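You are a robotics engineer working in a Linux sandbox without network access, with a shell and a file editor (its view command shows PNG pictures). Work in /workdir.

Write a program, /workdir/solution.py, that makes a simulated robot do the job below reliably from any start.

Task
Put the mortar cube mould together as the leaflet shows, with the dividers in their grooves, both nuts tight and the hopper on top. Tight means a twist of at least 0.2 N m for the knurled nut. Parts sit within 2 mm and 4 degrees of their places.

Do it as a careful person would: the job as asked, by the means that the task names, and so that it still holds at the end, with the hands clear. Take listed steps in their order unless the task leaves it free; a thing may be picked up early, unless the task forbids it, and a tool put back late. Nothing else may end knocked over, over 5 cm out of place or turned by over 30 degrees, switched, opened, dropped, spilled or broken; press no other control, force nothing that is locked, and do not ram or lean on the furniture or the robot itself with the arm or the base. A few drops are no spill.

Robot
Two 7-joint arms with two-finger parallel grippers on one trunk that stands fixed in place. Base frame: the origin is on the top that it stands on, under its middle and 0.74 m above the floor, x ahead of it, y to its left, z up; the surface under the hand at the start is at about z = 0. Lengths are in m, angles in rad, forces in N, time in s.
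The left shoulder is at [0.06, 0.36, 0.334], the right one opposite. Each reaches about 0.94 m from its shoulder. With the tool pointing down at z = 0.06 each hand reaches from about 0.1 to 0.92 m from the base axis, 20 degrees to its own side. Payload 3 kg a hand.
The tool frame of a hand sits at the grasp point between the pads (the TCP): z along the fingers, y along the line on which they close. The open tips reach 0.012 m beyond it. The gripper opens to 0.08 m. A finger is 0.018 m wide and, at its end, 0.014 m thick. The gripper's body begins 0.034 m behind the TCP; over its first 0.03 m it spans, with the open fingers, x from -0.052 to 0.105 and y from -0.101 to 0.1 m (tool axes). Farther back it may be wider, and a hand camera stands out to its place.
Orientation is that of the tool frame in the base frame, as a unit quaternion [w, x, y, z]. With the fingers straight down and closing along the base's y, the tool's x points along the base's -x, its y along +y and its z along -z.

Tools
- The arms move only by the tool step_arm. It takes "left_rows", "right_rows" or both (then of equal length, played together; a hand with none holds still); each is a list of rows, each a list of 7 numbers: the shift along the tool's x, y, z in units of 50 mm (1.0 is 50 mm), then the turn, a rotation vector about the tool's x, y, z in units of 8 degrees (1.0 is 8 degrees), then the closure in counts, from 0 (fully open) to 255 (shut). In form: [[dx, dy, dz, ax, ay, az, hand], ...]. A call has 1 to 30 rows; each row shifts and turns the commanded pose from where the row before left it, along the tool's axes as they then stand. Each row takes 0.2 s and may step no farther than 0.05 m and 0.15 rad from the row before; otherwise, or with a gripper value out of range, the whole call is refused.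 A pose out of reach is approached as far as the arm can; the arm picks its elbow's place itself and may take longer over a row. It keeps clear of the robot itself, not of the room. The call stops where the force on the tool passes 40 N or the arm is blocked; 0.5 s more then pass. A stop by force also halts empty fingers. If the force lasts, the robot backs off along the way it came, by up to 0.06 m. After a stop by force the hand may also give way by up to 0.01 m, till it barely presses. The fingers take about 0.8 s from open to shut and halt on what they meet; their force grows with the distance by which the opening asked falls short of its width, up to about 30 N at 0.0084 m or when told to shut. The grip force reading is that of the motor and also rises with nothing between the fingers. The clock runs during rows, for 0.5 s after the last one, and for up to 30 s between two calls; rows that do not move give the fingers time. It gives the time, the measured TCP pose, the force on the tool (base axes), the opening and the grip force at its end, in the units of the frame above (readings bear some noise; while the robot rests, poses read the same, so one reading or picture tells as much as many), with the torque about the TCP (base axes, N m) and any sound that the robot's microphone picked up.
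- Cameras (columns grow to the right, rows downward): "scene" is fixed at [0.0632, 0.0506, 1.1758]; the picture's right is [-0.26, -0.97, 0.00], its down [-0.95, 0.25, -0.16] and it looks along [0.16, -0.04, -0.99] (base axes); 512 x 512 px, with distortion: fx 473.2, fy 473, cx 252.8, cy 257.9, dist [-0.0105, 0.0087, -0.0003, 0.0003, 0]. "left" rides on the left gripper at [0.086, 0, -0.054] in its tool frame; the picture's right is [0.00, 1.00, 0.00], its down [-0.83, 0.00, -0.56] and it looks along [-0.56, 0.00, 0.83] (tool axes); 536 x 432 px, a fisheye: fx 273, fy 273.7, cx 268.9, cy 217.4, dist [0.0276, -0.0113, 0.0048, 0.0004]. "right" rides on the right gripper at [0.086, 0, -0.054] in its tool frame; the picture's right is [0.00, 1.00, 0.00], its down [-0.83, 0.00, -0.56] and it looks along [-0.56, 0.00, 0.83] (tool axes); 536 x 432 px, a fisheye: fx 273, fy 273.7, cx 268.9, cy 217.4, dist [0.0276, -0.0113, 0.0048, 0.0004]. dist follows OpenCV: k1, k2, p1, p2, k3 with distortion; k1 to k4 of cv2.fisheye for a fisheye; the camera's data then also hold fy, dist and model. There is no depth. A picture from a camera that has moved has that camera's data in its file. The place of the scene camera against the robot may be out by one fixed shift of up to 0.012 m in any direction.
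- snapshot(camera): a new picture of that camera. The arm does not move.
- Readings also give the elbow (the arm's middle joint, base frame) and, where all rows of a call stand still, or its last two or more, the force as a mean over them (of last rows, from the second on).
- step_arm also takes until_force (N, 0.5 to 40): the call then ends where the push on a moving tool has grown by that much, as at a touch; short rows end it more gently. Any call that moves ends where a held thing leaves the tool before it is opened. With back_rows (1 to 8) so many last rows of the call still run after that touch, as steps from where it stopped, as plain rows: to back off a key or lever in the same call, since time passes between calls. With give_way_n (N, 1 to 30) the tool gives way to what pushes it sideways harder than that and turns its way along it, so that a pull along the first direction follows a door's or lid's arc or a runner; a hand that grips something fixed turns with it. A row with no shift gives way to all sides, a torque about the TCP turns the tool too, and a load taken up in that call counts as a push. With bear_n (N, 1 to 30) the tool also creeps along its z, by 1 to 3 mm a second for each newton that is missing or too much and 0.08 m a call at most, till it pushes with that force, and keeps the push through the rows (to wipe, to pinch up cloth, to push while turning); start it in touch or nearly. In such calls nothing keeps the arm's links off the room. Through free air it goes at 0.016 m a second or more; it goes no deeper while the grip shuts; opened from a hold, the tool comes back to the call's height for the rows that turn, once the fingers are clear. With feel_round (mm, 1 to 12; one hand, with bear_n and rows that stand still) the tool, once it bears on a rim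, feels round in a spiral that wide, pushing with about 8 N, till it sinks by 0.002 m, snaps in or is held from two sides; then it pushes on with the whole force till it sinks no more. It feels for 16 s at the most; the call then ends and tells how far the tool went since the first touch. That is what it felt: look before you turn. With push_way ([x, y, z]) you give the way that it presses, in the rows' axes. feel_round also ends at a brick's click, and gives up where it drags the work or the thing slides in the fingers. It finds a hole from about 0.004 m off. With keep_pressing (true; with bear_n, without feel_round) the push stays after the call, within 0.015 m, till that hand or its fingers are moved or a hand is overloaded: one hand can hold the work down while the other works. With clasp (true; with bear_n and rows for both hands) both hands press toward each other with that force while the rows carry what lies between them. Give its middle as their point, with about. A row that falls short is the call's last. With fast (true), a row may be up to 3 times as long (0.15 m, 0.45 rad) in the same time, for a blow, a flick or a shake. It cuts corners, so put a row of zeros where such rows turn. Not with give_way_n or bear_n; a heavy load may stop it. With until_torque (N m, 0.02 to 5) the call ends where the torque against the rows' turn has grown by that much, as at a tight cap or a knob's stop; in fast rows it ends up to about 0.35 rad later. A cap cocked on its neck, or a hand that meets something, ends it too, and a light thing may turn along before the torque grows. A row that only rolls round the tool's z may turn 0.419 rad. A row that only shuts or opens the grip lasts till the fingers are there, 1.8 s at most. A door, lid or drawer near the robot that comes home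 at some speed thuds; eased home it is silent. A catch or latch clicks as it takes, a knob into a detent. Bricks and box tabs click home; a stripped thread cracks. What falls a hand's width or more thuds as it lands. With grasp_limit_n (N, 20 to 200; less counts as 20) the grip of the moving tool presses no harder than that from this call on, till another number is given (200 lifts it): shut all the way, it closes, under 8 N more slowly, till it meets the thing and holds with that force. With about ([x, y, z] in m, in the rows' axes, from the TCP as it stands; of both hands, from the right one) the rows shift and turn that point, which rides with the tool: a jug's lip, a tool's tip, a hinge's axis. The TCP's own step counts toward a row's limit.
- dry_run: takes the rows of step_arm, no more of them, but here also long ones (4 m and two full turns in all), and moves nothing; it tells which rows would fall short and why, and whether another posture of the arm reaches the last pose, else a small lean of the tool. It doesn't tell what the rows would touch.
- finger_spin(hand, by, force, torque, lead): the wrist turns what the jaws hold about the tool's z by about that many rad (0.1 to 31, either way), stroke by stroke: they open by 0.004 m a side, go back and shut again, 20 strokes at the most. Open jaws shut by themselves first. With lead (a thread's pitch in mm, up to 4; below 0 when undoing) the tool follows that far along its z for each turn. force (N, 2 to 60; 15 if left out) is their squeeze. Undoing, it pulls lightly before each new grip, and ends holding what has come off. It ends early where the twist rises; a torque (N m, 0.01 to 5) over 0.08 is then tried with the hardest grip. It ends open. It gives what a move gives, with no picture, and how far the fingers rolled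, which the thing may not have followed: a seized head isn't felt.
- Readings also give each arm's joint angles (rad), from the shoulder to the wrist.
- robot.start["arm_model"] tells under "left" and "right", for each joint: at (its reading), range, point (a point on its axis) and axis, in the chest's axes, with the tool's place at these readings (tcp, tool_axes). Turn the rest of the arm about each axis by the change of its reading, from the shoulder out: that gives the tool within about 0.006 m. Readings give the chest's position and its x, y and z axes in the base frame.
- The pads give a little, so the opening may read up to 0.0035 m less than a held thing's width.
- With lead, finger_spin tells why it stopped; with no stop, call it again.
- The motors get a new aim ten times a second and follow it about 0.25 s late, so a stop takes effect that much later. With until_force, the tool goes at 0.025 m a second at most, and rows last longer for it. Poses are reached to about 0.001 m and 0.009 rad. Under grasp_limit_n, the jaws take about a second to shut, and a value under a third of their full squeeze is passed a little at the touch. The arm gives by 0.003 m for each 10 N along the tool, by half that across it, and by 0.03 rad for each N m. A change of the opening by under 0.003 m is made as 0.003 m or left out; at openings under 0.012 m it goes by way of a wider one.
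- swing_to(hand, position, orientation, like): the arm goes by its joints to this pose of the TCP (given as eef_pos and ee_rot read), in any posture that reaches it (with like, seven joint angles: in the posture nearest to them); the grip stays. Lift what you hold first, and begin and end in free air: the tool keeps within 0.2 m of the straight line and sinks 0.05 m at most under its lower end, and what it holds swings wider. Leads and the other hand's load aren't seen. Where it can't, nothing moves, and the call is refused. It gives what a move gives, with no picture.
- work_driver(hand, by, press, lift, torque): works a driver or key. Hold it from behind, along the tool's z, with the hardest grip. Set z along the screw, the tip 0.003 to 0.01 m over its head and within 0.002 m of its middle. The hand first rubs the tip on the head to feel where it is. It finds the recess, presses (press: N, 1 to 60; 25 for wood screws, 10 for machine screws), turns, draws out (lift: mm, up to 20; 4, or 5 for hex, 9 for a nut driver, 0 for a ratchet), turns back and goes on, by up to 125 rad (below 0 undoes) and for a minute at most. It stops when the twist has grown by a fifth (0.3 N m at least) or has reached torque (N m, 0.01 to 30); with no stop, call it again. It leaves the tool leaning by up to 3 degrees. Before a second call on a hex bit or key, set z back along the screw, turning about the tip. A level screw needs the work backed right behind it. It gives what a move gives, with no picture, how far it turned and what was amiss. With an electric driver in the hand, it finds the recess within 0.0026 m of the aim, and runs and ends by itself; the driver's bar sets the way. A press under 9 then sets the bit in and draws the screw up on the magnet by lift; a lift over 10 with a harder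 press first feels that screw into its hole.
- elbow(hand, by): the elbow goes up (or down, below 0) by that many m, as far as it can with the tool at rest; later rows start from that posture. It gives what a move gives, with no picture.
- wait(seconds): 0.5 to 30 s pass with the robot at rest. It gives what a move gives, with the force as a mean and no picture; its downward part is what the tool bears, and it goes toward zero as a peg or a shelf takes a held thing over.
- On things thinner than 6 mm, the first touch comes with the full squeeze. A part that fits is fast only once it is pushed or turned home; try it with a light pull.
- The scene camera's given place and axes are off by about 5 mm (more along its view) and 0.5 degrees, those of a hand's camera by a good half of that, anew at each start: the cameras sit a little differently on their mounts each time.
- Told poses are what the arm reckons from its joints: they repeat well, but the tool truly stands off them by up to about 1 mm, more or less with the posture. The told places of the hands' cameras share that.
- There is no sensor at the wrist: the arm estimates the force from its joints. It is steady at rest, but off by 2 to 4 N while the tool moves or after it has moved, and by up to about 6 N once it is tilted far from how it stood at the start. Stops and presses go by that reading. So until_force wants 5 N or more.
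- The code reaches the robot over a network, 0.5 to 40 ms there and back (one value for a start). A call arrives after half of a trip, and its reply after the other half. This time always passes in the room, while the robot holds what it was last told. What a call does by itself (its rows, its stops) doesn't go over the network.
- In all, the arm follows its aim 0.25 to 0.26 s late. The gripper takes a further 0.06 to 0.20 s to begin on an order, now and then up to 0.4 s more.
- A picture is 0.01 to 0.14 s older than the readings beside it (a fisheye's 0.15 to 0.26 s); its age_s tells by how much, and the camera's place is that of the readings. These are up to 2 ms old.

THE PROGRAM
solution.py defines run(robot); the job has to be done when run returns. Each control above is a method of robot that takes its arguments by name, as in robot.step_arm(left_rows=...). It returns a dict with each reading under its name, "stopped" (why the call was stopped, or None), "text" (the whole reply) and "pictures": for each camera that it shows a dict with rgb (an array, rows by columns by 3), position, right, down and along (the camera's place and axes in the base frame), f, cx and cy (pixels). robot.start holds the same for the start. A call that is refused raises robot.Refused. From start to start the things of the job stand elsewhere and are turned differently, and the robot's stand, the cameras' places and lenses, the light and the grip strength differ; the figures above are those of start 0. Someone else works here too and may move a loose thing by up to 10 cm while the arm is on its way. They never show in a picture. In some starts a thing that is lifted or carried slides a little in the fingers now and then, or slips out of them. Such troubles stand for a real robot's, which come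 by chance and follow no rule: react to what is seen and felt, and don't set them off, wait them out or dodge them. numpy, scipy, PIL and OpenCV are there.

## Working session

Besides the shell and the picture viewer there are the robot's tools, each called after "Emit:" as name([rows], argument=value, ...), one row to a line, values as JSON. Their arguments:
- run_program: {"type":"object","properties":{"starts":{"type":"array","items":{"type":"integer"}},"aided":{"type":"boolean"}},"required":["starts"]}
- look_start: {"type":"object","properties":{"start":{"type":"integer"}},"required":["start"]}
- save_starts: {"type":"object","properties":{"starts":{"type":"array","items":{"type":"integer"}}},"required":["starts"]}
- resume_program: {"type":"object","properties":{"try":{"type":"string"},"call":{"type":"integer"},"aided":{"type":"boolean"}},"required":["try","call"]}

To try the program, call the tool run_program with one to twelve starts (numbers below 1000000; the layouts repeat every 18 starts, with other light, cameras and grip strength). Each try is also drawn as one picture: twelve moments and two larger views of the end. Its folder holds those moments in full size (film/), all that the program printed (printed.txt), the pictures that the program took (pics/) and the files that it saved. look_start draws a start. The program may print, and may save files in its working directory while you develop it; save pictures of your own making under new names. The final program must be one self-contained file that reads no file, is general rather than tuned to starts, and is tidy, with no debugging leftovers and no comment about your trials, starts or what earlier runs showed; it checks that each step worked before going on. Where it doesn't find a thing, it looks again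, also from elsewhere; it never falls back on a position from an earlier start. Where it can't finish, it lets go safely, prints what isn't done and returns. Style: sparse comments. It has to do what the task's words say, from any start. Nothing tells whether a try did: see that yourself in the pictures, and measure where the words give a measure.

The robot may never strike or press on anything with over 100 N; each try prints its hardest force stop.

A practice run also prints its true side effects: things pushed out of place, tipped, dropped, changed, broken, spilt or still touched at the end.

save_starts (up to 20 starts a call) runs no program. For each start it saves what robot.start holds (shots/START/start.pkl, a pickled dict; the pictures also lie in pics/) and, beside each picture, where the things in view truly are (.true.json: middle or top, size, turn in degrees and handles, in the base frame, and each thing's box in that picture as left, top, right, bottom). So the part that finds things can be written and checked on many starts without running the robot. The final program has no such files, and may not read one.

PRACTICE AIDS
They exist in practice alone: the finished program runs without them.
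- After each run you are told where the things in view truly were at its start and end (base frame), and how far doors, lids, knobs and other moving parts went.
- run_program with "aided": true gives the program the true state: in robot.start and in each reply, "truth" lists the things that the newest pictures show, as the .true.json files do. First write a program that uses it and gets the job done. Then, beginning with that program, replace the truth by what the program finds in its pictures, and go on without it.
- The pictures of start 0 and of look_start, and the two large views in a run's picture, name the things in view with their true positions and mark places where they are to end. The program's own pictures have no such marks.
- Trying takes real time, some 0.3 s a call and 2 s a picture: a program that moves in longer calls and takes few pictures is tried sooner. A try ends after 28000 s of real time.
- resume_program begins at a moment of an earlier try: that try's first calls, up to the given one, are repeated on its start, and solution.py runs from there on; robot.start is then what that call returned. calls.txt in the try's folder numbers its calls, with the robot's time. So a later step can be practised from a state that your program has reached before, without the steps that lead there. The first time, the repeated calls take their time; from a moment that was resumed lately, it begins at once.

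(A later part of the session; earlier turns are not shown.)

```bash
cd /workdir && wc -l src/*.py && ls runs | tail -15 && for s in 38 40 42 43 46 47 19 53 26 45 14 33; do echo "=== $s"; grep -E '^##|REFUSED' runs/021_start$s/log.txt | grep -v seated | cut -c1-170 | head -30; done
```

```text
   186 src/a_geom.py
   177 src/b_shapes.py
   243 src/c_view.py
   243 src/c_viewfind.py
   149 src/c_viewhunt.py
   152 src/d_arm.py
   347 src/e_robot.py
   352 src/f_plan.py
   534 src/g_job.py
  2383 total
020_start48
020_start49
020_start53
021_start14
021_start19
021_start26
021_start33
021_start38
021_start40
021_start42
021_start43
021_start45
021_start46
021_start47
021_start53
=== 38
## label None base yaw 73
## c60 plan middle wall left 3.0 from [32 155] grasp [0 0] pitch 10 skew 0 seat [0 0] cpu 3
!! REFUSED swing_to the left arm refused: it found no way there; nothing moved [1.43 -0.01 -0.72 2.67 -1.43 0.14 -1.65]
## c99 plan side wall left 0.6 from [141 -190] grasp [0 0] pitch -10 skew 0 seat [0 -54] cpu 2
## c128 plan side wall right 0.7 from [179 225] grasp [24 0] pitch -10 skew 0 seat [0 54] cpu 3
## c160 plan divider left 1.0 from [371 -260] grasp [0 0] pitch 0 skew 0 seat [24 27] cpu 16
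## c192 plan divider left 1.0 from [368 -222] grasp [0 0] pitch 0 skew 0 seat [-24 27] cpu 11
## c221 plan divider left 1.1 from [364 -184] grasp [0 0] pitch 0 skew 0 seat [-72 27] cpu 13
## c250 plan divider left 0.0 from [361 -147] grasp [0 0] pitch 0 skew 0 seat [72 27] cpu 2
## c278 plan divider right 1.3 from [242 250] grasp [0 0] pitch 0 skew 0 seat [-72 -27] cpu 6
## c300 TROUBLE Slid('the divider has slid in the fingers')
## c301 plan divider right 0.0 from [-0 0] grasp [0 0] pitch 0 skew 0 seat [24 -27] cpu 0
## c316 plan divider right 1.6 from [243 288] grasp [0 0] pitch -10 skew 0 seat [72 -27] cpu 6
## c347 plan divider right 2.1 from [243 325] grasp [0 0] pitch -20 skew 0 seat [-24 -27] cpu 7
## c376 plan divider right 1.3 from [244 364] grasp [0 0] pitch -20 skew 0 seat [-72 -27] cpu 3
## c393 TROUBLE Slid('the divider has slid in the fingers')
## c394 plan divider right 0.9 from [18 -0] grasp [-5 -0] pitch -20 skew 0 seat [-72 -27] cpu 0
## c425 TROUBLE Trouble('the divider does not go in')
## c426 plan divider right 0.0 from [18 -0] grasp [-5 -0] pitch -20 skew 0 to [480.0 -40.0 0.0][0.0 0.0 -45.0] cpu 0
## c437 TROUBLE Missing('the divider is not where it was')
## hunt divider s115+5 [475.7 -35.1 0.0][-0.0 0.0 134.8] up [-0.00 -0.00 1.00] 0.76 cpu 5
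## c453 plan divider left 0.0 from [476 -35] grasp [0 0] pitch 0 skew 0 seat [-72 -27] cpu 0
## c491 plan clamp bar left 0.9 from [535 375] grasp [0 0] pitch 0 skew 0 seat [98 0] cpu 2
## c522 plan clamp bar right 0.9 from [424 330] grasp [0 0] pitch 0 skew 0 seat [-98 0] cpu 2
## c555 plan nut left 0.0 from [441 405] grasp [0 0] pitch 0 skew 0 seat [98 0] cpu 1
## c669 tighten None cpu 2
## c669 plan nut right 0.8 from [366 247] grasp [0 0] pitch 0 skew 0 seat [-98 0] cpu 1
## c771 tighten None cpu 2
## c771 plan hopper left 0.1 from [483 -189] grasp [0 -48] pitch 0 skew 0 seat [0 0] cpu 0
## c805 end
=== 40
## hunt base s17+5 [315.1 270.7 0.0][0.0 0.0 -39.4] up [-0.00 0.00 1.00] 0.85 cpu 5
## shoved None base [325.2 260.7 0.0][0.0 0.0 -41.1] [315.1 270.7 0.0][0.0 0.0 -39.4]
## label None base yaw 141
## c97 plan middle wall right 2.3 from [56 136] grasp [0 0] pitch 20 skew 0 seat [0 0] cpu 2
!! REFUSED swing_to the middle wall slipped out of the fingers [0.73 0.41 0.46 1.98 -0.12 0.67 0.15]
## c115 TROUBLE Missing('the middle wall slipped out of the fingers')
## hunt middle wall s27+5 [234.6 195.7 8.8][-7.7 -12.7 162.9] up [-0.07 -0.16 0.98] 0.86 cpu 5
## c134 plan middle wall right 0.0 from [235 196] grasp [0 0] pitch 0 skew 0 to [400.0 0.0 0.0][0.0 0.0 90.0] cpu 5
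## c160 plan middle wall right 0.0 from [400 0] grasp [0 0] pitch 0 skew 0 seat [0 0] cpu 0
!! REFUSED swing_to the middle wall slipped out of the fingers [0.92 0.64 0.30 1.67 -0.24 0.86 -1.13]
## c175 TROUBLE Missing('the middle wall slipped out of the fingers')
## hunt middle wall s43+5 [322.7 256.9 15.3][0.0 -0.0 -42.1] up [0.00 0.00 1.00] 0.95 cpu 4
## c199 plan middle wall right 0.0 from [323 257] grasp [0 0] pitch 0 skew 0 seat [0 0] cpu 0
## c230 plan side wall left 0.6 from [198 -141] grasp [0 0] pitch 10 skew 0 seat [0 -54] cpu 3
## c263 plan side wall left 1.5 from [44 618] grasp [0 0] pitch 20 skew 0 seat [0 54] cpu 6
## c294 plan divider right 1.0 from [290 76] grasp [0 0] pitch 0 skew 0 seat [-24 27] cpu 17
## c313 TROUBLE Slid('the divider has slid in the fingers')
## c314 plan divider right 0.0 from [-0 -0] grasp [0 -0] pitch 0 skew 0 seat [-24 27] cpu 0
## c328 plan divider right 1.0 from [297 39] grasp [0 0] pitch 0 skew 0 seat [-72 27] cpu 13
## c357 plan divider right 1.1 from [310 -36] grasp [0 0] pitch 0 skew 0 seat [24 27] cpu 9
## c386 plan divider None cpu 157
## c386 TROUBLE Trouble('no way to move the divider')
## c386 plan divider None cpu 151
## c386 TROUBLE Trouble('no way to move the divider')
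## c386 plan divider None cpu 154
## c386 TROUBLE Trouble('no way to move the divider')
## c386 plan divider None cpu 149
## c386 TROUBLE Trouble('no way to move the divider')
## c386 plan divider None cpu 146
## c386 TROUBLE Trouble('no way to move the divider')
=== 42
## label None base yaw -100
## c59 plan middle wall right 2.0 from [163 10] grasp [46 0] pitch -10 skew 0 seat [0 0] cpu 2
## c106 TROUBLE Trouble('the middle wall does not go in')
## c107 plan middle wall right 0.7 from [-39 -0] grasp [46 -0] pitch -10 skew 0 to [560.0 -320.0 0.0][0.0 0.0 90.0] cpu 0
## c120 plan middle wall right 5.5 from [560 -320] grasp [24 0] pitch 0 skew 0 seat [0 0] cpu 3
## c150 plan side wall left 0.1 from [252 -173] grasp [0 0] pitch 0 skew 0 seat [0 54] cpu 0
## c184 plan side wall right 4.9 from [8 186] grasp [24 0] pitch 20 skew 0 seat [0 -54] cpu 4
## c219 plan divider left 1.6 from [94 -120] grasp [0 0] pitch -10 skew 0 seat [-72 27] cpu 13
## c252 plan divider right 1.8 from [233 300] grasp [0 0] pitch -10 skew 0 seat [-24 27] cpu 13
## c287 plan divider right 2.2 from [235 337] grasp [0 0] pitch -20 skew 0 seat [24 27] cpu 11
## c319 plan divider left 2.3 from [96 -82] grasp [0 0] pitch -10 skew 0 seat [72 27] cpu 9
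## c368 TROUBLE Trouble('the divider does not go in')
## c369 plan divider left 0.0 from [10 -0] grasp [-3 -0] pitch -10 skew 0 to [360.0 -80.0 0.0][0.0 0.0 0.0] cpu 0
## c380 plan divider left 0.0 from [357 -80] grasp [0 0] pitch 0 skew 0 seat [72 27] cpu 0
## c425 TROUBLE Trouble('the divider does not go in')
## c426 plan divider left 0.0 from [3 -0] grasp [2 0] pitch -0 skew 0 to [360.0 -80.0 0.0][0.0 0.0 180.0] cpu 0
## c437 plan divider left 0.0 from [357 -80] grasp [0 0] pitch 0 skew 0 seat [72 27] cpu 0
## c466 plan divider right 3.7 from [233 375] grasp [0 0] pitch -20 skew 0 seat [-72 -27] cpu 6
## c509 plan divider left 4.1 from [233 414] grasp [0 0] pitch 32 skew 0 seat [24 -27] cpu 3
## c541 plan divider left 2.6 from [99 -44] grasp [12 0] pitch -26 skew 0 to [320.0 -120.0 0.0][0.0 0.0 0.0] cpu 15
## c568 plan divider left 0.0 from [320 -121] grasp [0 0] pitch 0 skew 0 seat [72 -27] cpu 0
## c596 plan divider left 2.3 from [101 -6] grasp [12 0] pitch -26 skew 0 to [320.0 -80.0 0.0][0.0 0.0 0.0] cpu 5
## c620 plan divider right 3.4 from [316 -80] grasp [0 0] pitch 32 skew 0 seat [-24 -27] cpu 1
!! REFUSED swing_to the left arm refused: it found no way there; nothing moved [-0.60 -0.60 0.00 1.90 0.00 1.84 -0.60]
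## c654 plan clamp bar left 0.9 from [460 474] grasp [0 0] pitch 0 skew 0 seat [98 0] cpu 3
## c688 plan clamp bar right 0.9 from [353 304] grasp [0 0] pitch 0 skew 0 seat [-98 0] cpu 1
## c720 plan nut left 0.0 from [488 349] grasp [0 0] pitch 0 skew 0 seat [98 0] cpu 1
## c831 tighten None cpu 2
## c831 plan nut left 1.1 from [349 422] grasp [0 0] pitch 20 skew 0 seat [-98 0] cpu 6
## c949 tighten None cpu 3
=== 43
## label None base yaw 114
## c62 plan middle wall right 0.5 from [193 7] grasp [0 0] pitch 0 skew 0 seat [0 0] cpu 0
## c92 plan side wall right 0.9 from [80 145] grasp [0 0] pitch 10 skew 0 seat [0 -54] cpu 1
## c123 plan side wall left 2.0 from [230 -267] grasp [-24 0] pitch 20 skew 0 seat [0 54] cpu 1
## c155 plan divider right 1.0 from [274 191] grasp [0 0] pitch 0 skew 0 seat [72 27] cpu 20
## c191 plan divider right 0.0 from [274 229] grasp [0 0] pitch 0 skew 0 seat [-24 27] cpu 3
## c220 plan divider right 1.1 from [274 115] grasp [0 0] pitch 0 skew 0 seat [24 27] cpu 17
## c237 TROUBLE Slid('the divider has slid in the fingers')
## c238 plan divider right 0.0 from [-1 0] grasp [1 0] pitch -0 skew 0 seat [24 27] cpu 0
## c253 plan divider right 0.0 from [273 153] grasp [0 0] pitch 0 skew 0 seat [-72 27] cpu 1
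## c282 plan divider left 1.2 from [401 -352] grasp [0 0] pitch 0 skew 0 seat [72 -27] cpu 14
## c316 plan divider right 0.2 from [408 -389] grasp [0 0] pitch 0 skew 0 seat [-72 -27] cpu 0
## c347 plan divider left 1.2 from [388 -278] grasp [0 0] pitch 0 skew 0 seat [24 -27] cpu 8
## c380 plan divider left 0.0 from [394 -314] grasp [0 0] pitch 0 skew 0 seat [-24 -27] cpu 0
## c408 plan clamp bar left 0.9 from [443 193] grasp [0 0] pitch 0 skew 0 seat [-98 0] cpu 3
## c437 plan clamp bar right 0.9 from [353 283] grasp [0 0] pitch 0 skew 0 seat [98 0] cpu 2
## c471 plan nut right 2.5 from [244 348] grasp [0 0] pitch 32 skew 0 seat [-98 0] cpu 4
## c568 tighten None cpu 2
## c568 plan nut right 2.2 from [145 243] grasp [0 0] pitch -26 skew 0 to [360.0 240.0 0.0][0.0 0.0 90.0] cpu 4
## c594 plan nut right 0.0 from [359 240] grasp [0 0] pitch 0 skew 0 seat [98 0] cpu 1
!! REFUSED step_arm the nut slipped out of the fingers []
## c608 TROUBLE Missing('the nut slipped out of the fingers')
## hunt nut s147+5 [358.7 241.0 -0.3][0.0 0.0 -0.0] up [-0.00 0.00 1.00] 0.73 cpu 3
## c624 plan nut right 0.0 from [359 241] grasp [0 0] pitch 0 skew 0 seat [98 0] cpu 1
## c736 tighten None cpu 2
## c736 plan hopper right 0.1 from [543 -309] grasp [0 48] pitch 0 skew 0 seat [0 0] cpu 0
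## c769 end
=== 46
## label None base yaw -94
## c59 plan middle wall left 0.3 from [157 -80] grasp [0 0] pitch 0 skew 0 seat [0 0] cpu 0
## c90 plan side wall right 0.3 from [233 243] grasp [0 0] pitch 0 skew 0 seat [0 54] cpu 1
## c122 plan side wall left 0.0 from [259 -129] grasp [0 0] pitch 0 skew 0 seat [0 -54] cpu 0
## c153 plan divider left 1.0 from [326 -176] grasp [0 0] pitch 0 skew 0 seat [-24 27] cpu 17
## c182 plan divider right 1.0 from [325 247] grasp [0 0] pitch 0 skew 0 seat [72 27] cpu 12
## c215 plan divider right 0.0 from [315 284] grasp [0 0] pitch 0 skew 0 seat [24 27] cpu 2
## c244 plan divider left 1.0 from [329 -213] grasp [0 0] pitch 0 skew 0 seat [-72 27] cpu 12
## c270 TROUBLE Slid('the divider has slid in the fingers')
## c271 plan divider left 0.0 from [-0 -0] grasp [-0 0] pitch -0 skew 0 seat [-72 27] cpu 0
## c285 plan divider left 1.0 from [333 -251] grasp [0 0] pitch 0 skew 0 seat [-72 -27] cpu 10
## c314 plan divider left 0.0 from [336 -289] grasp [0 0] pitch 0 skew 0 seat [-24 -27] cpu 2
## c341 TROUBLE Slid('the divider has slid in the fingers')
## c342 plan divider left 0.0 from [0 0] grasp [0 -0] pitch 0 skew 0 seat [72 -27] cpu 0
## c377 plan divider right 1.0 from [345 174] grasp [0 0] pitch 0 skew 0 seat [24 -27] cpu 6
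## c409 plan divider right 0.0 from [335 211] grasp [0 0] pitch 0 skew 0 seat [-24 -27] cpu 0
## c437 plan clamp bar left 1.4 from [352 393] grasp [0 0] pitch 10 skew 0 seat [98 0] cpu 4
## c469 plan shove clamp bar left [-50.3 218.7 29.8][-150.4 -42.2 -62.3] [-81.2 -49.4 0.0] [-82.4 189.3 0.0][0.0 0.0 21.2] cpu 19
## hunt clamp bar s126+4 [-2.9 219.3 0.0][0.0 0.0 -178.3] up [-0.00 -0.00 1.00] 0.95 cpu 4
## shoved None clamp bar [-82.4 189.3 0.0][0.0 0.0 21.2] [-2.9 219.3 0.0][0.0 0.0 -178.3]
## c510 plan shove clamp bar left [-50.7 217.9 29.8][-150.2 -42.6 -62.2] [-80.9 -49.9 0.0] [-82.6 188.3 0.0][-0.0 -0.0 -158.5] cpu 25
## hunt clamp bar s131+4 [-4.1 221.7 1.2][9.5 0.0 1.6] up [0.00 0.17 0.99] 0.80 cpu 4
## shoved None clamp bar [-82.6 188.3 0.0][-0.0 -0.0 -158.5] [-4.1 221.7 1.2][9.5 0.0 1.6]
## c557 plan shove clamp bar left [-51.9 220.4 29.8][-150.2 -42.5 -62.2] [-80.9 -49.8 0.0] [-83.9 190.7 0.0][0.0 0.0 21.5] cpu 20
## hunt clamp bar s136+3 [-4.8 217.9 0.0][0.0 -0.0 1.7] up [0.00 0.00 1.00] 0.92 cpu 3
## shoved None clamp bar [-83.9 190.7 0.0][0.0 0.0 21.5] [-4.8 217.9 0.0][0.0 -0.0 1.7]
## c594 plan shove clamp bar left [-52.6 216.5 29.9][-158.9 -45.1 -45.6] [-80.9 -49.9 0.0] [-84.6 186.9 0.0][0.0 0.0 21.5] cpu 22
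## hunt clamp bar s140+4 [-5.7 220.6 0.8][-0.0 13.8 -177.6] up [-0.00 -0.15 0.99] 0.84 cpu 4
## shoved None clamp bar [-84.6 186.9 0.0][0.0 0.0 21.5] [-5.7 220.6 0.8][-0.0 13.8 -177.6]
## c642 plan shove clamp bar left [-53.5 219.0 29.8][-150.0 -42.8 -62.1] [-80.7 -50.1 0.0] [-85.4 189.3 0.0][-0.0 -0.0 -158.3] cpu 24
=== 47
## label None base yaw -97
## c62 plan middle wall left 0.4 from [136 -73] grasp [0 0] pitch 10 skew 0 seat [0 0] cpu 1
## c94 plan side wall right 0.0 from [510 -445] grasp [0 0] pitch 0 skew 0 seat [0 54] cpu 1
## c126 plan side wall right 0.5 from [145 106] grasp [0 0] pitch 0 skew 0 seat [0 -54] cpu 2
## c156 plan divider right 1.0 from [294 198] grasp [0 0] pitch 0 skew 0 seat [-72 27] cpu 15
!! REFUSED step_arm the divider slipped out of the fingers []
## c170 TROUBLE Missing('the divider slipped out of the fingers')
## hunt divider s45+5 [295.3 198.0 5.7][0.0 -0.0 4.2] up [0.00 0.00 1.00] 0.93 cpu 4
## c186 plan divider right 1.0 from [295 198] grasp [0 0] pitch 0 skew 0 seat [-72 27] cpu 3
## c216 plan divider right 1.1 from [302 85] grasp [0 0] pitch 0 skew 0 seat [-24 27] cpu 16
## c262 TROUBLE Trouble('the divider does not go in')
## c263 plan divider right 0.7 from [2 1] grasp [2 -0] pitch -1 skew 0 to [480.0 80.0 0.0][0.0 0.0 180.0] cpu 0
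## c275 plan divider left 0.0 from [477 79] grasp [0 0] pitch 0 skew 0 seat [72 27] cpu 1
## c307 plan divider right 1.1 from [297 160] grasp [0 0] pitch 0 skew 0 seat [24 27] cpu 13
!! REFUSED step_arm the divider slipped out of the fingers []
## c324 TROUBLE Missing('the divider slipped out of the fingers')
## hunt divider s85+5 [296.9 159.5 6.0][0.0 0.0 5.3] up [-0.00 0.00 1.00] 0.93 cpu 4
## c340 plan divider right 1.3 from [297 160] grasp [0 0] pitch -10 skew 0 seat [24 27] cpu 3
## c370 plan divider left 0.3 from [299 123] grasp [0 0] pitch 0 skew 0 seat [-24 27] cpu 4
## c400 plan divider left 1.2 from [280 -286] grasp [0 0] pitch 0 skew 0 seat [-72 -27] cpu 9
## c431 plan divider left 1.4 from [286 -323] grasp [0 0] pitch -10 skew 0 seat [72 -27] cpu 13
## c461 plan divider left 1.4 from [292 -360] grasp [0 0] pitch -10 skew 0 seat [24 -27] cpu 7
## c492 plan divider left 1.3 from [298 -398] grasp [0 0] pitch 10 skew 0 seat [-24 -27] cpu 3
## c522 plan clamp bar left 0.9 from [449 320] grasp [0 0] pitch 0 skew 0 seat [-98 0] cpu 3
## c551 plan clamp bar left 0.9 from [431 214] grasp [0 0] pitch 0 skew 0 seat [98 0] cpu 2
## c579 plan nut left 0.0 from [376 151] grasp [0 0] pitch 0 skew 0 seat [-98 0] cpu 1
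## c688 tighten None cpu 2
## c688 plan nut right 0.6 from [173 240] grasp [0 0] pitch -20 skew 0 to [360.0 240.0 0.0][0.0 0.0 90.0] cpu 10
## c716 plan nut right 0.0 from [364 237] grasp [0 0] pitch 0 skew 0 seat [98 0] cpu 1
## c815 tighten None cpu 2
=== 19
## label None base yaw 95
## c60 plan middle wall left 2.6 from [139 -23] grasp [-46 0] pitch -10 skew 0 seat [0 0] cpu 2
## c95 plan side wall left 0.7 from [144 -184] grasp [24 0] pitch 10 skew 0 seat [0 54] cpu 1
## c124 plan side wall left 6.3 from [252 342] grasp [-46 0] pitch 20 skew 0 seat [0 -54] cpu 2
!! REFUSED swing_to the left arm refused: it found no way there; nothing moved [0.41 -0.08 0.34 2.32 -1.30 0.48 -2.15]
## c158 plan divider left 1.0 from [303 -227] grasp [0 0] pitch 0 skew 0 seat [-24 27] cpu 15
## c187 plan divider right 1.0 from [307 183] grasp [0 0] pitch 0 skew 0 seat [24 27] cpu 11
## c219 plan divider right 1.0 from [310 221] grasp [0 0] pitch 0 skew 0 seat [72 27] cpu 12
## c266 TROUBLE Trouble('the divider does not go in')
## c267 plan divider right 0.0 from [0 0] grasp [1 -0] pitch 1 skew 0 to [440.0 160.0 0.0][0.0 0.0 0.0] cpu 0
## c279 plan divider left 0.0 from [440 160] grasp [0 0] pitch 0 skew 0 seat [-72 27] cpu 0
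## c310 plan divider right 1.0 from [312 259] grasp [0 0] pitch 0 skew 0 seat [72 27] cpu 10
## c342 plan divider right 0.1 from [314 297] grasp [0 0] pitch 0 skew 0 seat [-24 -27] cpu 2
## c371 plan divider left 1.1 from [303 -265] grasp [0 0] pitch 0 skew 0 seat [72 -27] cpu 6
## c404 plan divider left 1.3 from [302 -303] grasp [0 0] pitch 0 skew 0 seat [24 -27] cpu 5
## c435 plan divider left 0.4 from [301 -341] grasp [0 0] pitch 10 skew 0 seat [-72 -27] cpu 1
## c464 plan clamp bar left 0.9 from [421 412] grasp [0 0] pitch 0 skew 0 seat [-98 0] cpu 1
## c493 plan clamp bar right 2.4 from [180 233] grasp [25 0] pitch 10 skew 0 seat [98 0] cpu 3
## c527 plan nut left 0.3 from [374 232] grasp [0 0] pitch 0 skew 0 seat [-98 0] cpu 0
## c663 tighten None cpu 2
## c663 plan nut right 0.6 from [473 -35] grasp [0 0] pitch 0 skew 0 seat [98 0] cpu 1
## c784 tighten None cpu 3
## c784 plan hopper right 0.1 from [470 -388] grasp [0 48] pitch 0 skew 0 seat [0 0] cpu 0
## c817 end
=== 53
## label None base yaw -79
## c63 plan middle wall left 1.0 from [143 -61] grasp [0 0] pitch 0 skew 0 seat [0 0] cpu 1
## c96 plan side wall right 0.7 from [311 -486] grasp [0 0] pitch 10 skew 0 seat [0 54] cpu 2
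## c129 plan side wall right 1.1 from [181 191] grasp [-24 0] pitch 0 skew 0 seat [0 -54] cpu 1
!! REFUSED step_arm the side wall slipped out of the fingers []
## c142 TROUBLE Missing('the side wall slipped out of the fingers')
## hunt side wall s37+5 [190.1 184.7 0.0][0.0 -0.0 -163.8] up [-0.00 0.00 1.00] 0.90 cpu 5
## c160 plan side wall right 0.6 from [190 185] grasp [0 0] pitch 10 skew 0 seat [0 -54] cpu 1
## c190 plan divider right 1.0 from [347 24] grasp [0 0] pitch 0 skew 0 seat [-72 27] cpu 19
## c219 plan divider right 1.0 from [348 62] grasp [0 0] pitch 0 skew 0 seat [24 27] cpu 16
## c249 plan divider right 1.0 from [435 -473] grasp [0 0] pitch 0 skew 0 seat [-24 27] cpu 14
## c279 plan divider right 1.0 from [349 100] grasp [0 0] pitch 0 skew 0 seat [72 27] cpu 13
## c308 plan divider left 0.1 from [350 138] grasp [0 0] pitch 0 skew 0 seat [72 -27] cpu 2
## c340 plan divider right 1.0 from [426 -436] grasp [0 0] pitch 0 skew 0 seat [-72 -27] cpu 5
## c374 plan divider right 1.1 from [418 -398] grasp [0 0] pitch 0 skew 0 seat [-24 -27] cpu 5
## c408 plan divider right 0.2 from [410 -361] grasp [0 0] pitch 0 skew 0 seat [24 -27] cpu 0
## c436 plan clamp bar left 0.9 from [537 134] grasp [0 0] pitch 0 skew 0 seat [-98 0] cpu 2
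## c468 plan clamp bar left 1.6 from [227 -272] grasp [25 0] pitch 0 skew 0 seat [98 0] cpu 1
!! REFUSED step_arm the clamp bar slipped out of the fingers []
## c482 TROUBLE Missing('the clamp bar slipped out of the fingers')
## hunt clamp bar s127+5 [227.1 -272.8 0.0][0.0 -0.0 179.1] up [0.00 -0.00 1.00] 0.91 cpu 5
## c502 plan clamp bar left 1.8 from [227 -273] grasp [-25 0] pitch 0 skew 0 seat [98 0] cpu 1
## c532 plan nut left 0.1 from [217 -198] grasp [0 0] pitch 0 skew 0 seat [98 0] cpu 0
## c624 tighten Trouble('the left hand did not get through: it fell short') cpu 2
## c624 TROUBLE Trouble('the left hand did not get through: it fell short')
## c633 tighten Trouble('the left hand did not get through: it fell short') cpu 2
## c633 TROUBLE Trouble('the left hand did not get through: it fell short')
## c671 tighten None cpu 2
## c671 plan nut right 0.6 from [534 -144] grasp [0 0] pitch 0 skew 0 seat [-98 0] cpu 0
## c787 tighten None cpu 2
=== 26
## label None base yaw 55
## c59 plan middle wall left 2.4 from [181 15] grasp [0 0] pitch 20 skew 0 seat [0 0] cpu 2
## c88 plan side wall right 5.0 from [204 -302] grasp [-46 0] pitch -10 skew 0 seat [0 54] cpu 5
!! REFUSED swing_to the right arm refused: it found no way there; nothing moved [0.99 -0.04 -0.77 2.65 -1.83 0.03 -0.18]
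## c130 plan side wall right 4.3 from [9 171] grasp [-64 0] pitch 26 skew -25 to [360.0 400.0 0.0][0.0 0.0 90.0] cpu 30
## c157 plan side wall right 0.3 from [360 401] grasp [0 0] pitch -10 skew 0 seat [0 -54] cpu 0
## c187 plan divider left 1.0 from [353 -229] grasp [0 0] pitch 0 skew 0 seat [-72 27] cpu 11
## c219 plan divider left 1.0 from [332 -117] grasp [0 0] pitch 0 skew 0 seat [-24 27] cpu 11
## c248 plan divider left 1.0 from [339 -154] grasp [0 0] pitch 0 skew 0 seat [24 27] cpu 7
## c277 plan divider left 0.0 from [346 -191] grasp [0 0] pitch 0 skew 0 seat [72 27] cpu 0
## c305 plan divider right 1.4 from [252 287] grasp [0 0] pitch -10 skew 0 seat [72 -27] cpu 7
## c338 plan divider right 2.2 from [244 324] grasp [0 0] pitch -20 skew 0 seat [24 -27] cpu 8
## c371 plan divider right 3.5 from [237 361] grasp [0 0] pitch -20 skew 0 seat [-24 -27] cpu 6
## c402 plan divider left 3.9 from [230 399] grasp [0 0] pitch 32 skew 0 seat [-72 -27] cpu 3
## c432 plan clamp bar left 0.9 from [414 519] grasp [0 0] pitch 0 skew 0 seat [-98 0] cpu 2
## c463 plan clamp bar right 2.0 from [352 247] grasp [0 0] pitch 0 skew 0 seat [98 0] cpu 3
## c495 plan nut left 0.2 from [409 371] grasp [0 0] pitch 0 skew 0 seat [98 0] cpu 4
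## c604 tighten None cpu 2
## c604 plan nut left 0.0 from [444 327] grasp [0 0] pitch 0 skew 0 seat [-98 0] cpu 0
## c710 tighten None cpu 2
## c710 plan hopper left 0.1 from [508 -213] grasp [0 48] pitch 0 skew 0 seat [0 0] cpu 0
## c741 end
=== 45
## label None base yaw -1
## c61 plan middle wall left 0.7 from [175 -108] grasp [24 0] pitch 10 skew 0 seat [0 0] cpu 0
## c92 plan side wall right 0.4 from [159 173] grasp [0 0] pitch 10 skew 0 seat [0 -54] cpu 1
## c125 plan side wall left 1.2 from [108 -113] grasp [0 0] pitch 0 skew 0 seat [0 54] cpu 1
## c158 plan divider left 1.0 from [376 60] grasp [0 0] pitch 0 skew 0 seat [-72 27] cpu 18
## c187 plan divider right 1.1 from [328 163] grasp [0 0] pitch 0 skew 0 seat [-24 27] cpu 16
## c219 plan divider right 1.1 from [344 129] grasp [0 0] pitch 0 skew 0 seat [72 27] cpu 15
## c248 plan divider left 0.0 from [360 94] grasp [0 0] pitch 0 skew 0 seat [24 27] cpu 1
## c279 plan divider left 1.1 from [299 -285] grasp [0 0] pitch 0 skew 0 seat [-24 -27] cpu 5
## c308 plan divider left 1.4 from [291 -322] grasp [0 0] pitch -10 skew 0 seat [-72 -27] cpu 7
## c337 plan divider left 1.7 from [284 -359] grasp [0 0] pitch 10 skew 0 seat [72 -27] cpu 9
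## c368 plan divider right 2.2 from [277 -396] grasp [0 0] pitch 20 skew 0 seat [24 -27] cpu 2
## c398 plan clamp bar left 0.9 from [574 246] grasp [0 0] pitch 0 skew 0 seat [-98 0] cpu 1
## c431 plan clamp bar left 2.0 from [470 63] grasp [-25 0] pitch 10 skew 0 seat [98 0] cpu 1
## c459 plan nut right 0.3 from [319 308] grasp [0 0] pitch 0 skew 0 seat [98 0] cpu 2
## c577 tighten None cpu 2
## c577 plan nut right 0.3 from [240 80] grasp [0 0] pitch 0 skew 0 seat [-98 0] cpu 2
## c699 tighten None cpu 3
## c699 plan hopper left 0.2 from [419 -340] grasp [0 48] pitch 0 skew 0 seat [0 0] cpu 0
## c730 end
=== 14
## label None base yaw -107
## c60 plan middle wall right 0.0 from [248 124] grasp [0 0] pitch 0 skew 0 seat [0 0] cpu 0
## c93 plan side wall left 0.0 from [483 486] grasp [0 0] pitch 0 skew 0 seat [0 -54] cpu 0
## c126 plan side wall right 1.9 from [94 79] grasp [24 0] pitch 0 skew 0 seat [0 54] cpu 1
## c159 plan divider left 1.0 from [278 -134] grasp [0 0] pitch 0 skew 0 seat [72 27] cpu 14
## c191 plan divider right 1.0 from [329 249] grasp [0 0] pitch 0 skew 0 seat [-24 27] cpu 11
## c223 plan divider right 1.0 from [343 285] grasp [0 0] pitch 0 skew 0 seat [24 27] cpu 10
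## c252 plan divider left 1.0 from [253 -206] grasp [0 0] pitch 0 skew 0 seat [-72 27] cpu 9
## c285 plan divider left 0.0 from [266 -170] grasp [0 0] pitch 0 skew 0 seat [72 -27] cpu 0
## c313 plan divider left 0.1 from [241 -242] grasp [0 0] pitch 0 skew 0 seat [-72 -27] cpu 1
## c342 plan divider right 1.0 from [356 321] grasp [0 0] pitch 0 skew 0 seat [24 -27] cpu 4
## c374 plan divider right 0.0 from [369 356] grasp [0 0] pitch 0 skew 0 seat [-24 -27] cpu 0
## c403 plan clamp bar right 1.7 from [503 231] grasp [0 0] pitch 0 skew 0 seat [98 0] cpu 4
## c432 plan clamp bar left 3.9 from [245 420] grasp [25 0] pitch 10 skew 0 seat [-98 0] cpu 5
## c466 plan nut left 0.0 from [538 303] grasp [0 0] pitch 0 skew 0 seat [-98 0] cpu 0
## c565 tighten None cpu 2
## c565 plan nut left 1.2 from [642 279] grasp [0 0] pitch 0 skew 0 seat [98 0] cpu 1
## c672 tighten None cpu 2
## c672 plan hopper left 0.1 from [416 -238] grasp [0 48] pitch 0 skew 0 seat [0 0] cpu 0
## c704 end
=== 33
## label None base yaw -103
## c61 plan middle wall right 0.2 from [273 277] grasp [0 0] pitch 0 skew 0 seat [0 0] cpu 1
## c93 plan side wall right 0.8 from [157 90] grasp [0 0] pitch 0 skew 0 seat [0 54] cpu 2
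## c122 plan side wall left 5.8 from [138 493] grasp [-46 0] pitch -10 skew -25 to [320.0 600.0 0.0][0.0 0.0 0.0] cpu 29
!! REFUSED swing_to the left arm refused: it found no way there; nothing moved [-1.04 -0.00 0.11 2.88 -0.27 -0.06 -0.96]
## c160 plan side wall left 1.0 from [320 600] grasp [24 0] pitch 0 skew 0 seat [0 -54] cpu 3
## c191 plan divider left 1.0 from [280 28] grasp [0 0] pitch 0 skew 0 seat [-24 27] cpu 15
## c221 plan divider left 1.0 from [285 -9] grasp [0 0] pitch 0 skew 0 seat [72 27] cpu 13
## c250 plan divider left 1.0 from [290 -47] grasp [0 0] pitch 0 skew 0 seat [24 27] cpu 9
## c280 plan divider left 0.0 from [295 -85] grasp [0 0] pitch 0 skew 0 seat [-72 27] cpu 1
## c309 plan divider left 1.6 from [303 544] grasp [0 0] pitch 10 skew 0 seat [-24 -27] cpu 12
## c338 plan divider left 1.6 from [307 506] grasp [0 0] pitch 10 skew 0 seat [24 -27] cpu 12
## c367 plan divider left 2.1 from [311 468] grasp [0 0] pitch -10 skew 0 seat [72 -27] cpu 13
## c396 plan divider left 1.5 from [316 430] grasp [0 0] pitch 10 skew 0 seat [-72 -27] cpu 3
## c426 plan clamp bar left 0.9 from [465 545] grasp [0 0] pitch 0 skew 0 seat [98 0] cpu 1
## c455 plan clamp bar left 0.9 from [432 455] grasp [0 0] pitch 0 skew 0 seat [-98 0] cpu 1
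## c483 plan nut left 0.0 from [488 651] grasp [0 0] pitch 0 skew 0 seat [98 0] cpu 2
## c587 tighten None cpu 2
## c587 plan nut right 0.5 from [173 244] grasp [0 0] pitch -20 skew 0 to [280.0 120.0 0.0][0.0 0.0 0.0] cpu 10
## c597 TROUBLE Missing('the nut is not where it was')
## hunt nut s143+5 [117.9 172.3 -0.3][0.0 0.0 -0.0] up [-0.00 0.00 1.00] 0.78 cpu 2
## c619 plan nut right 1.8 from [118 172] grasp [0 0] pitch 0 skew 0 seat [-98 0] cpu 3
## c728 tighten None cpu 2
## c728 plan hopper left 0.1 from [449 -60] grasp [0 -48] pitch 0 skew 0 seat [0 0] cpu 0
## c763 end
```

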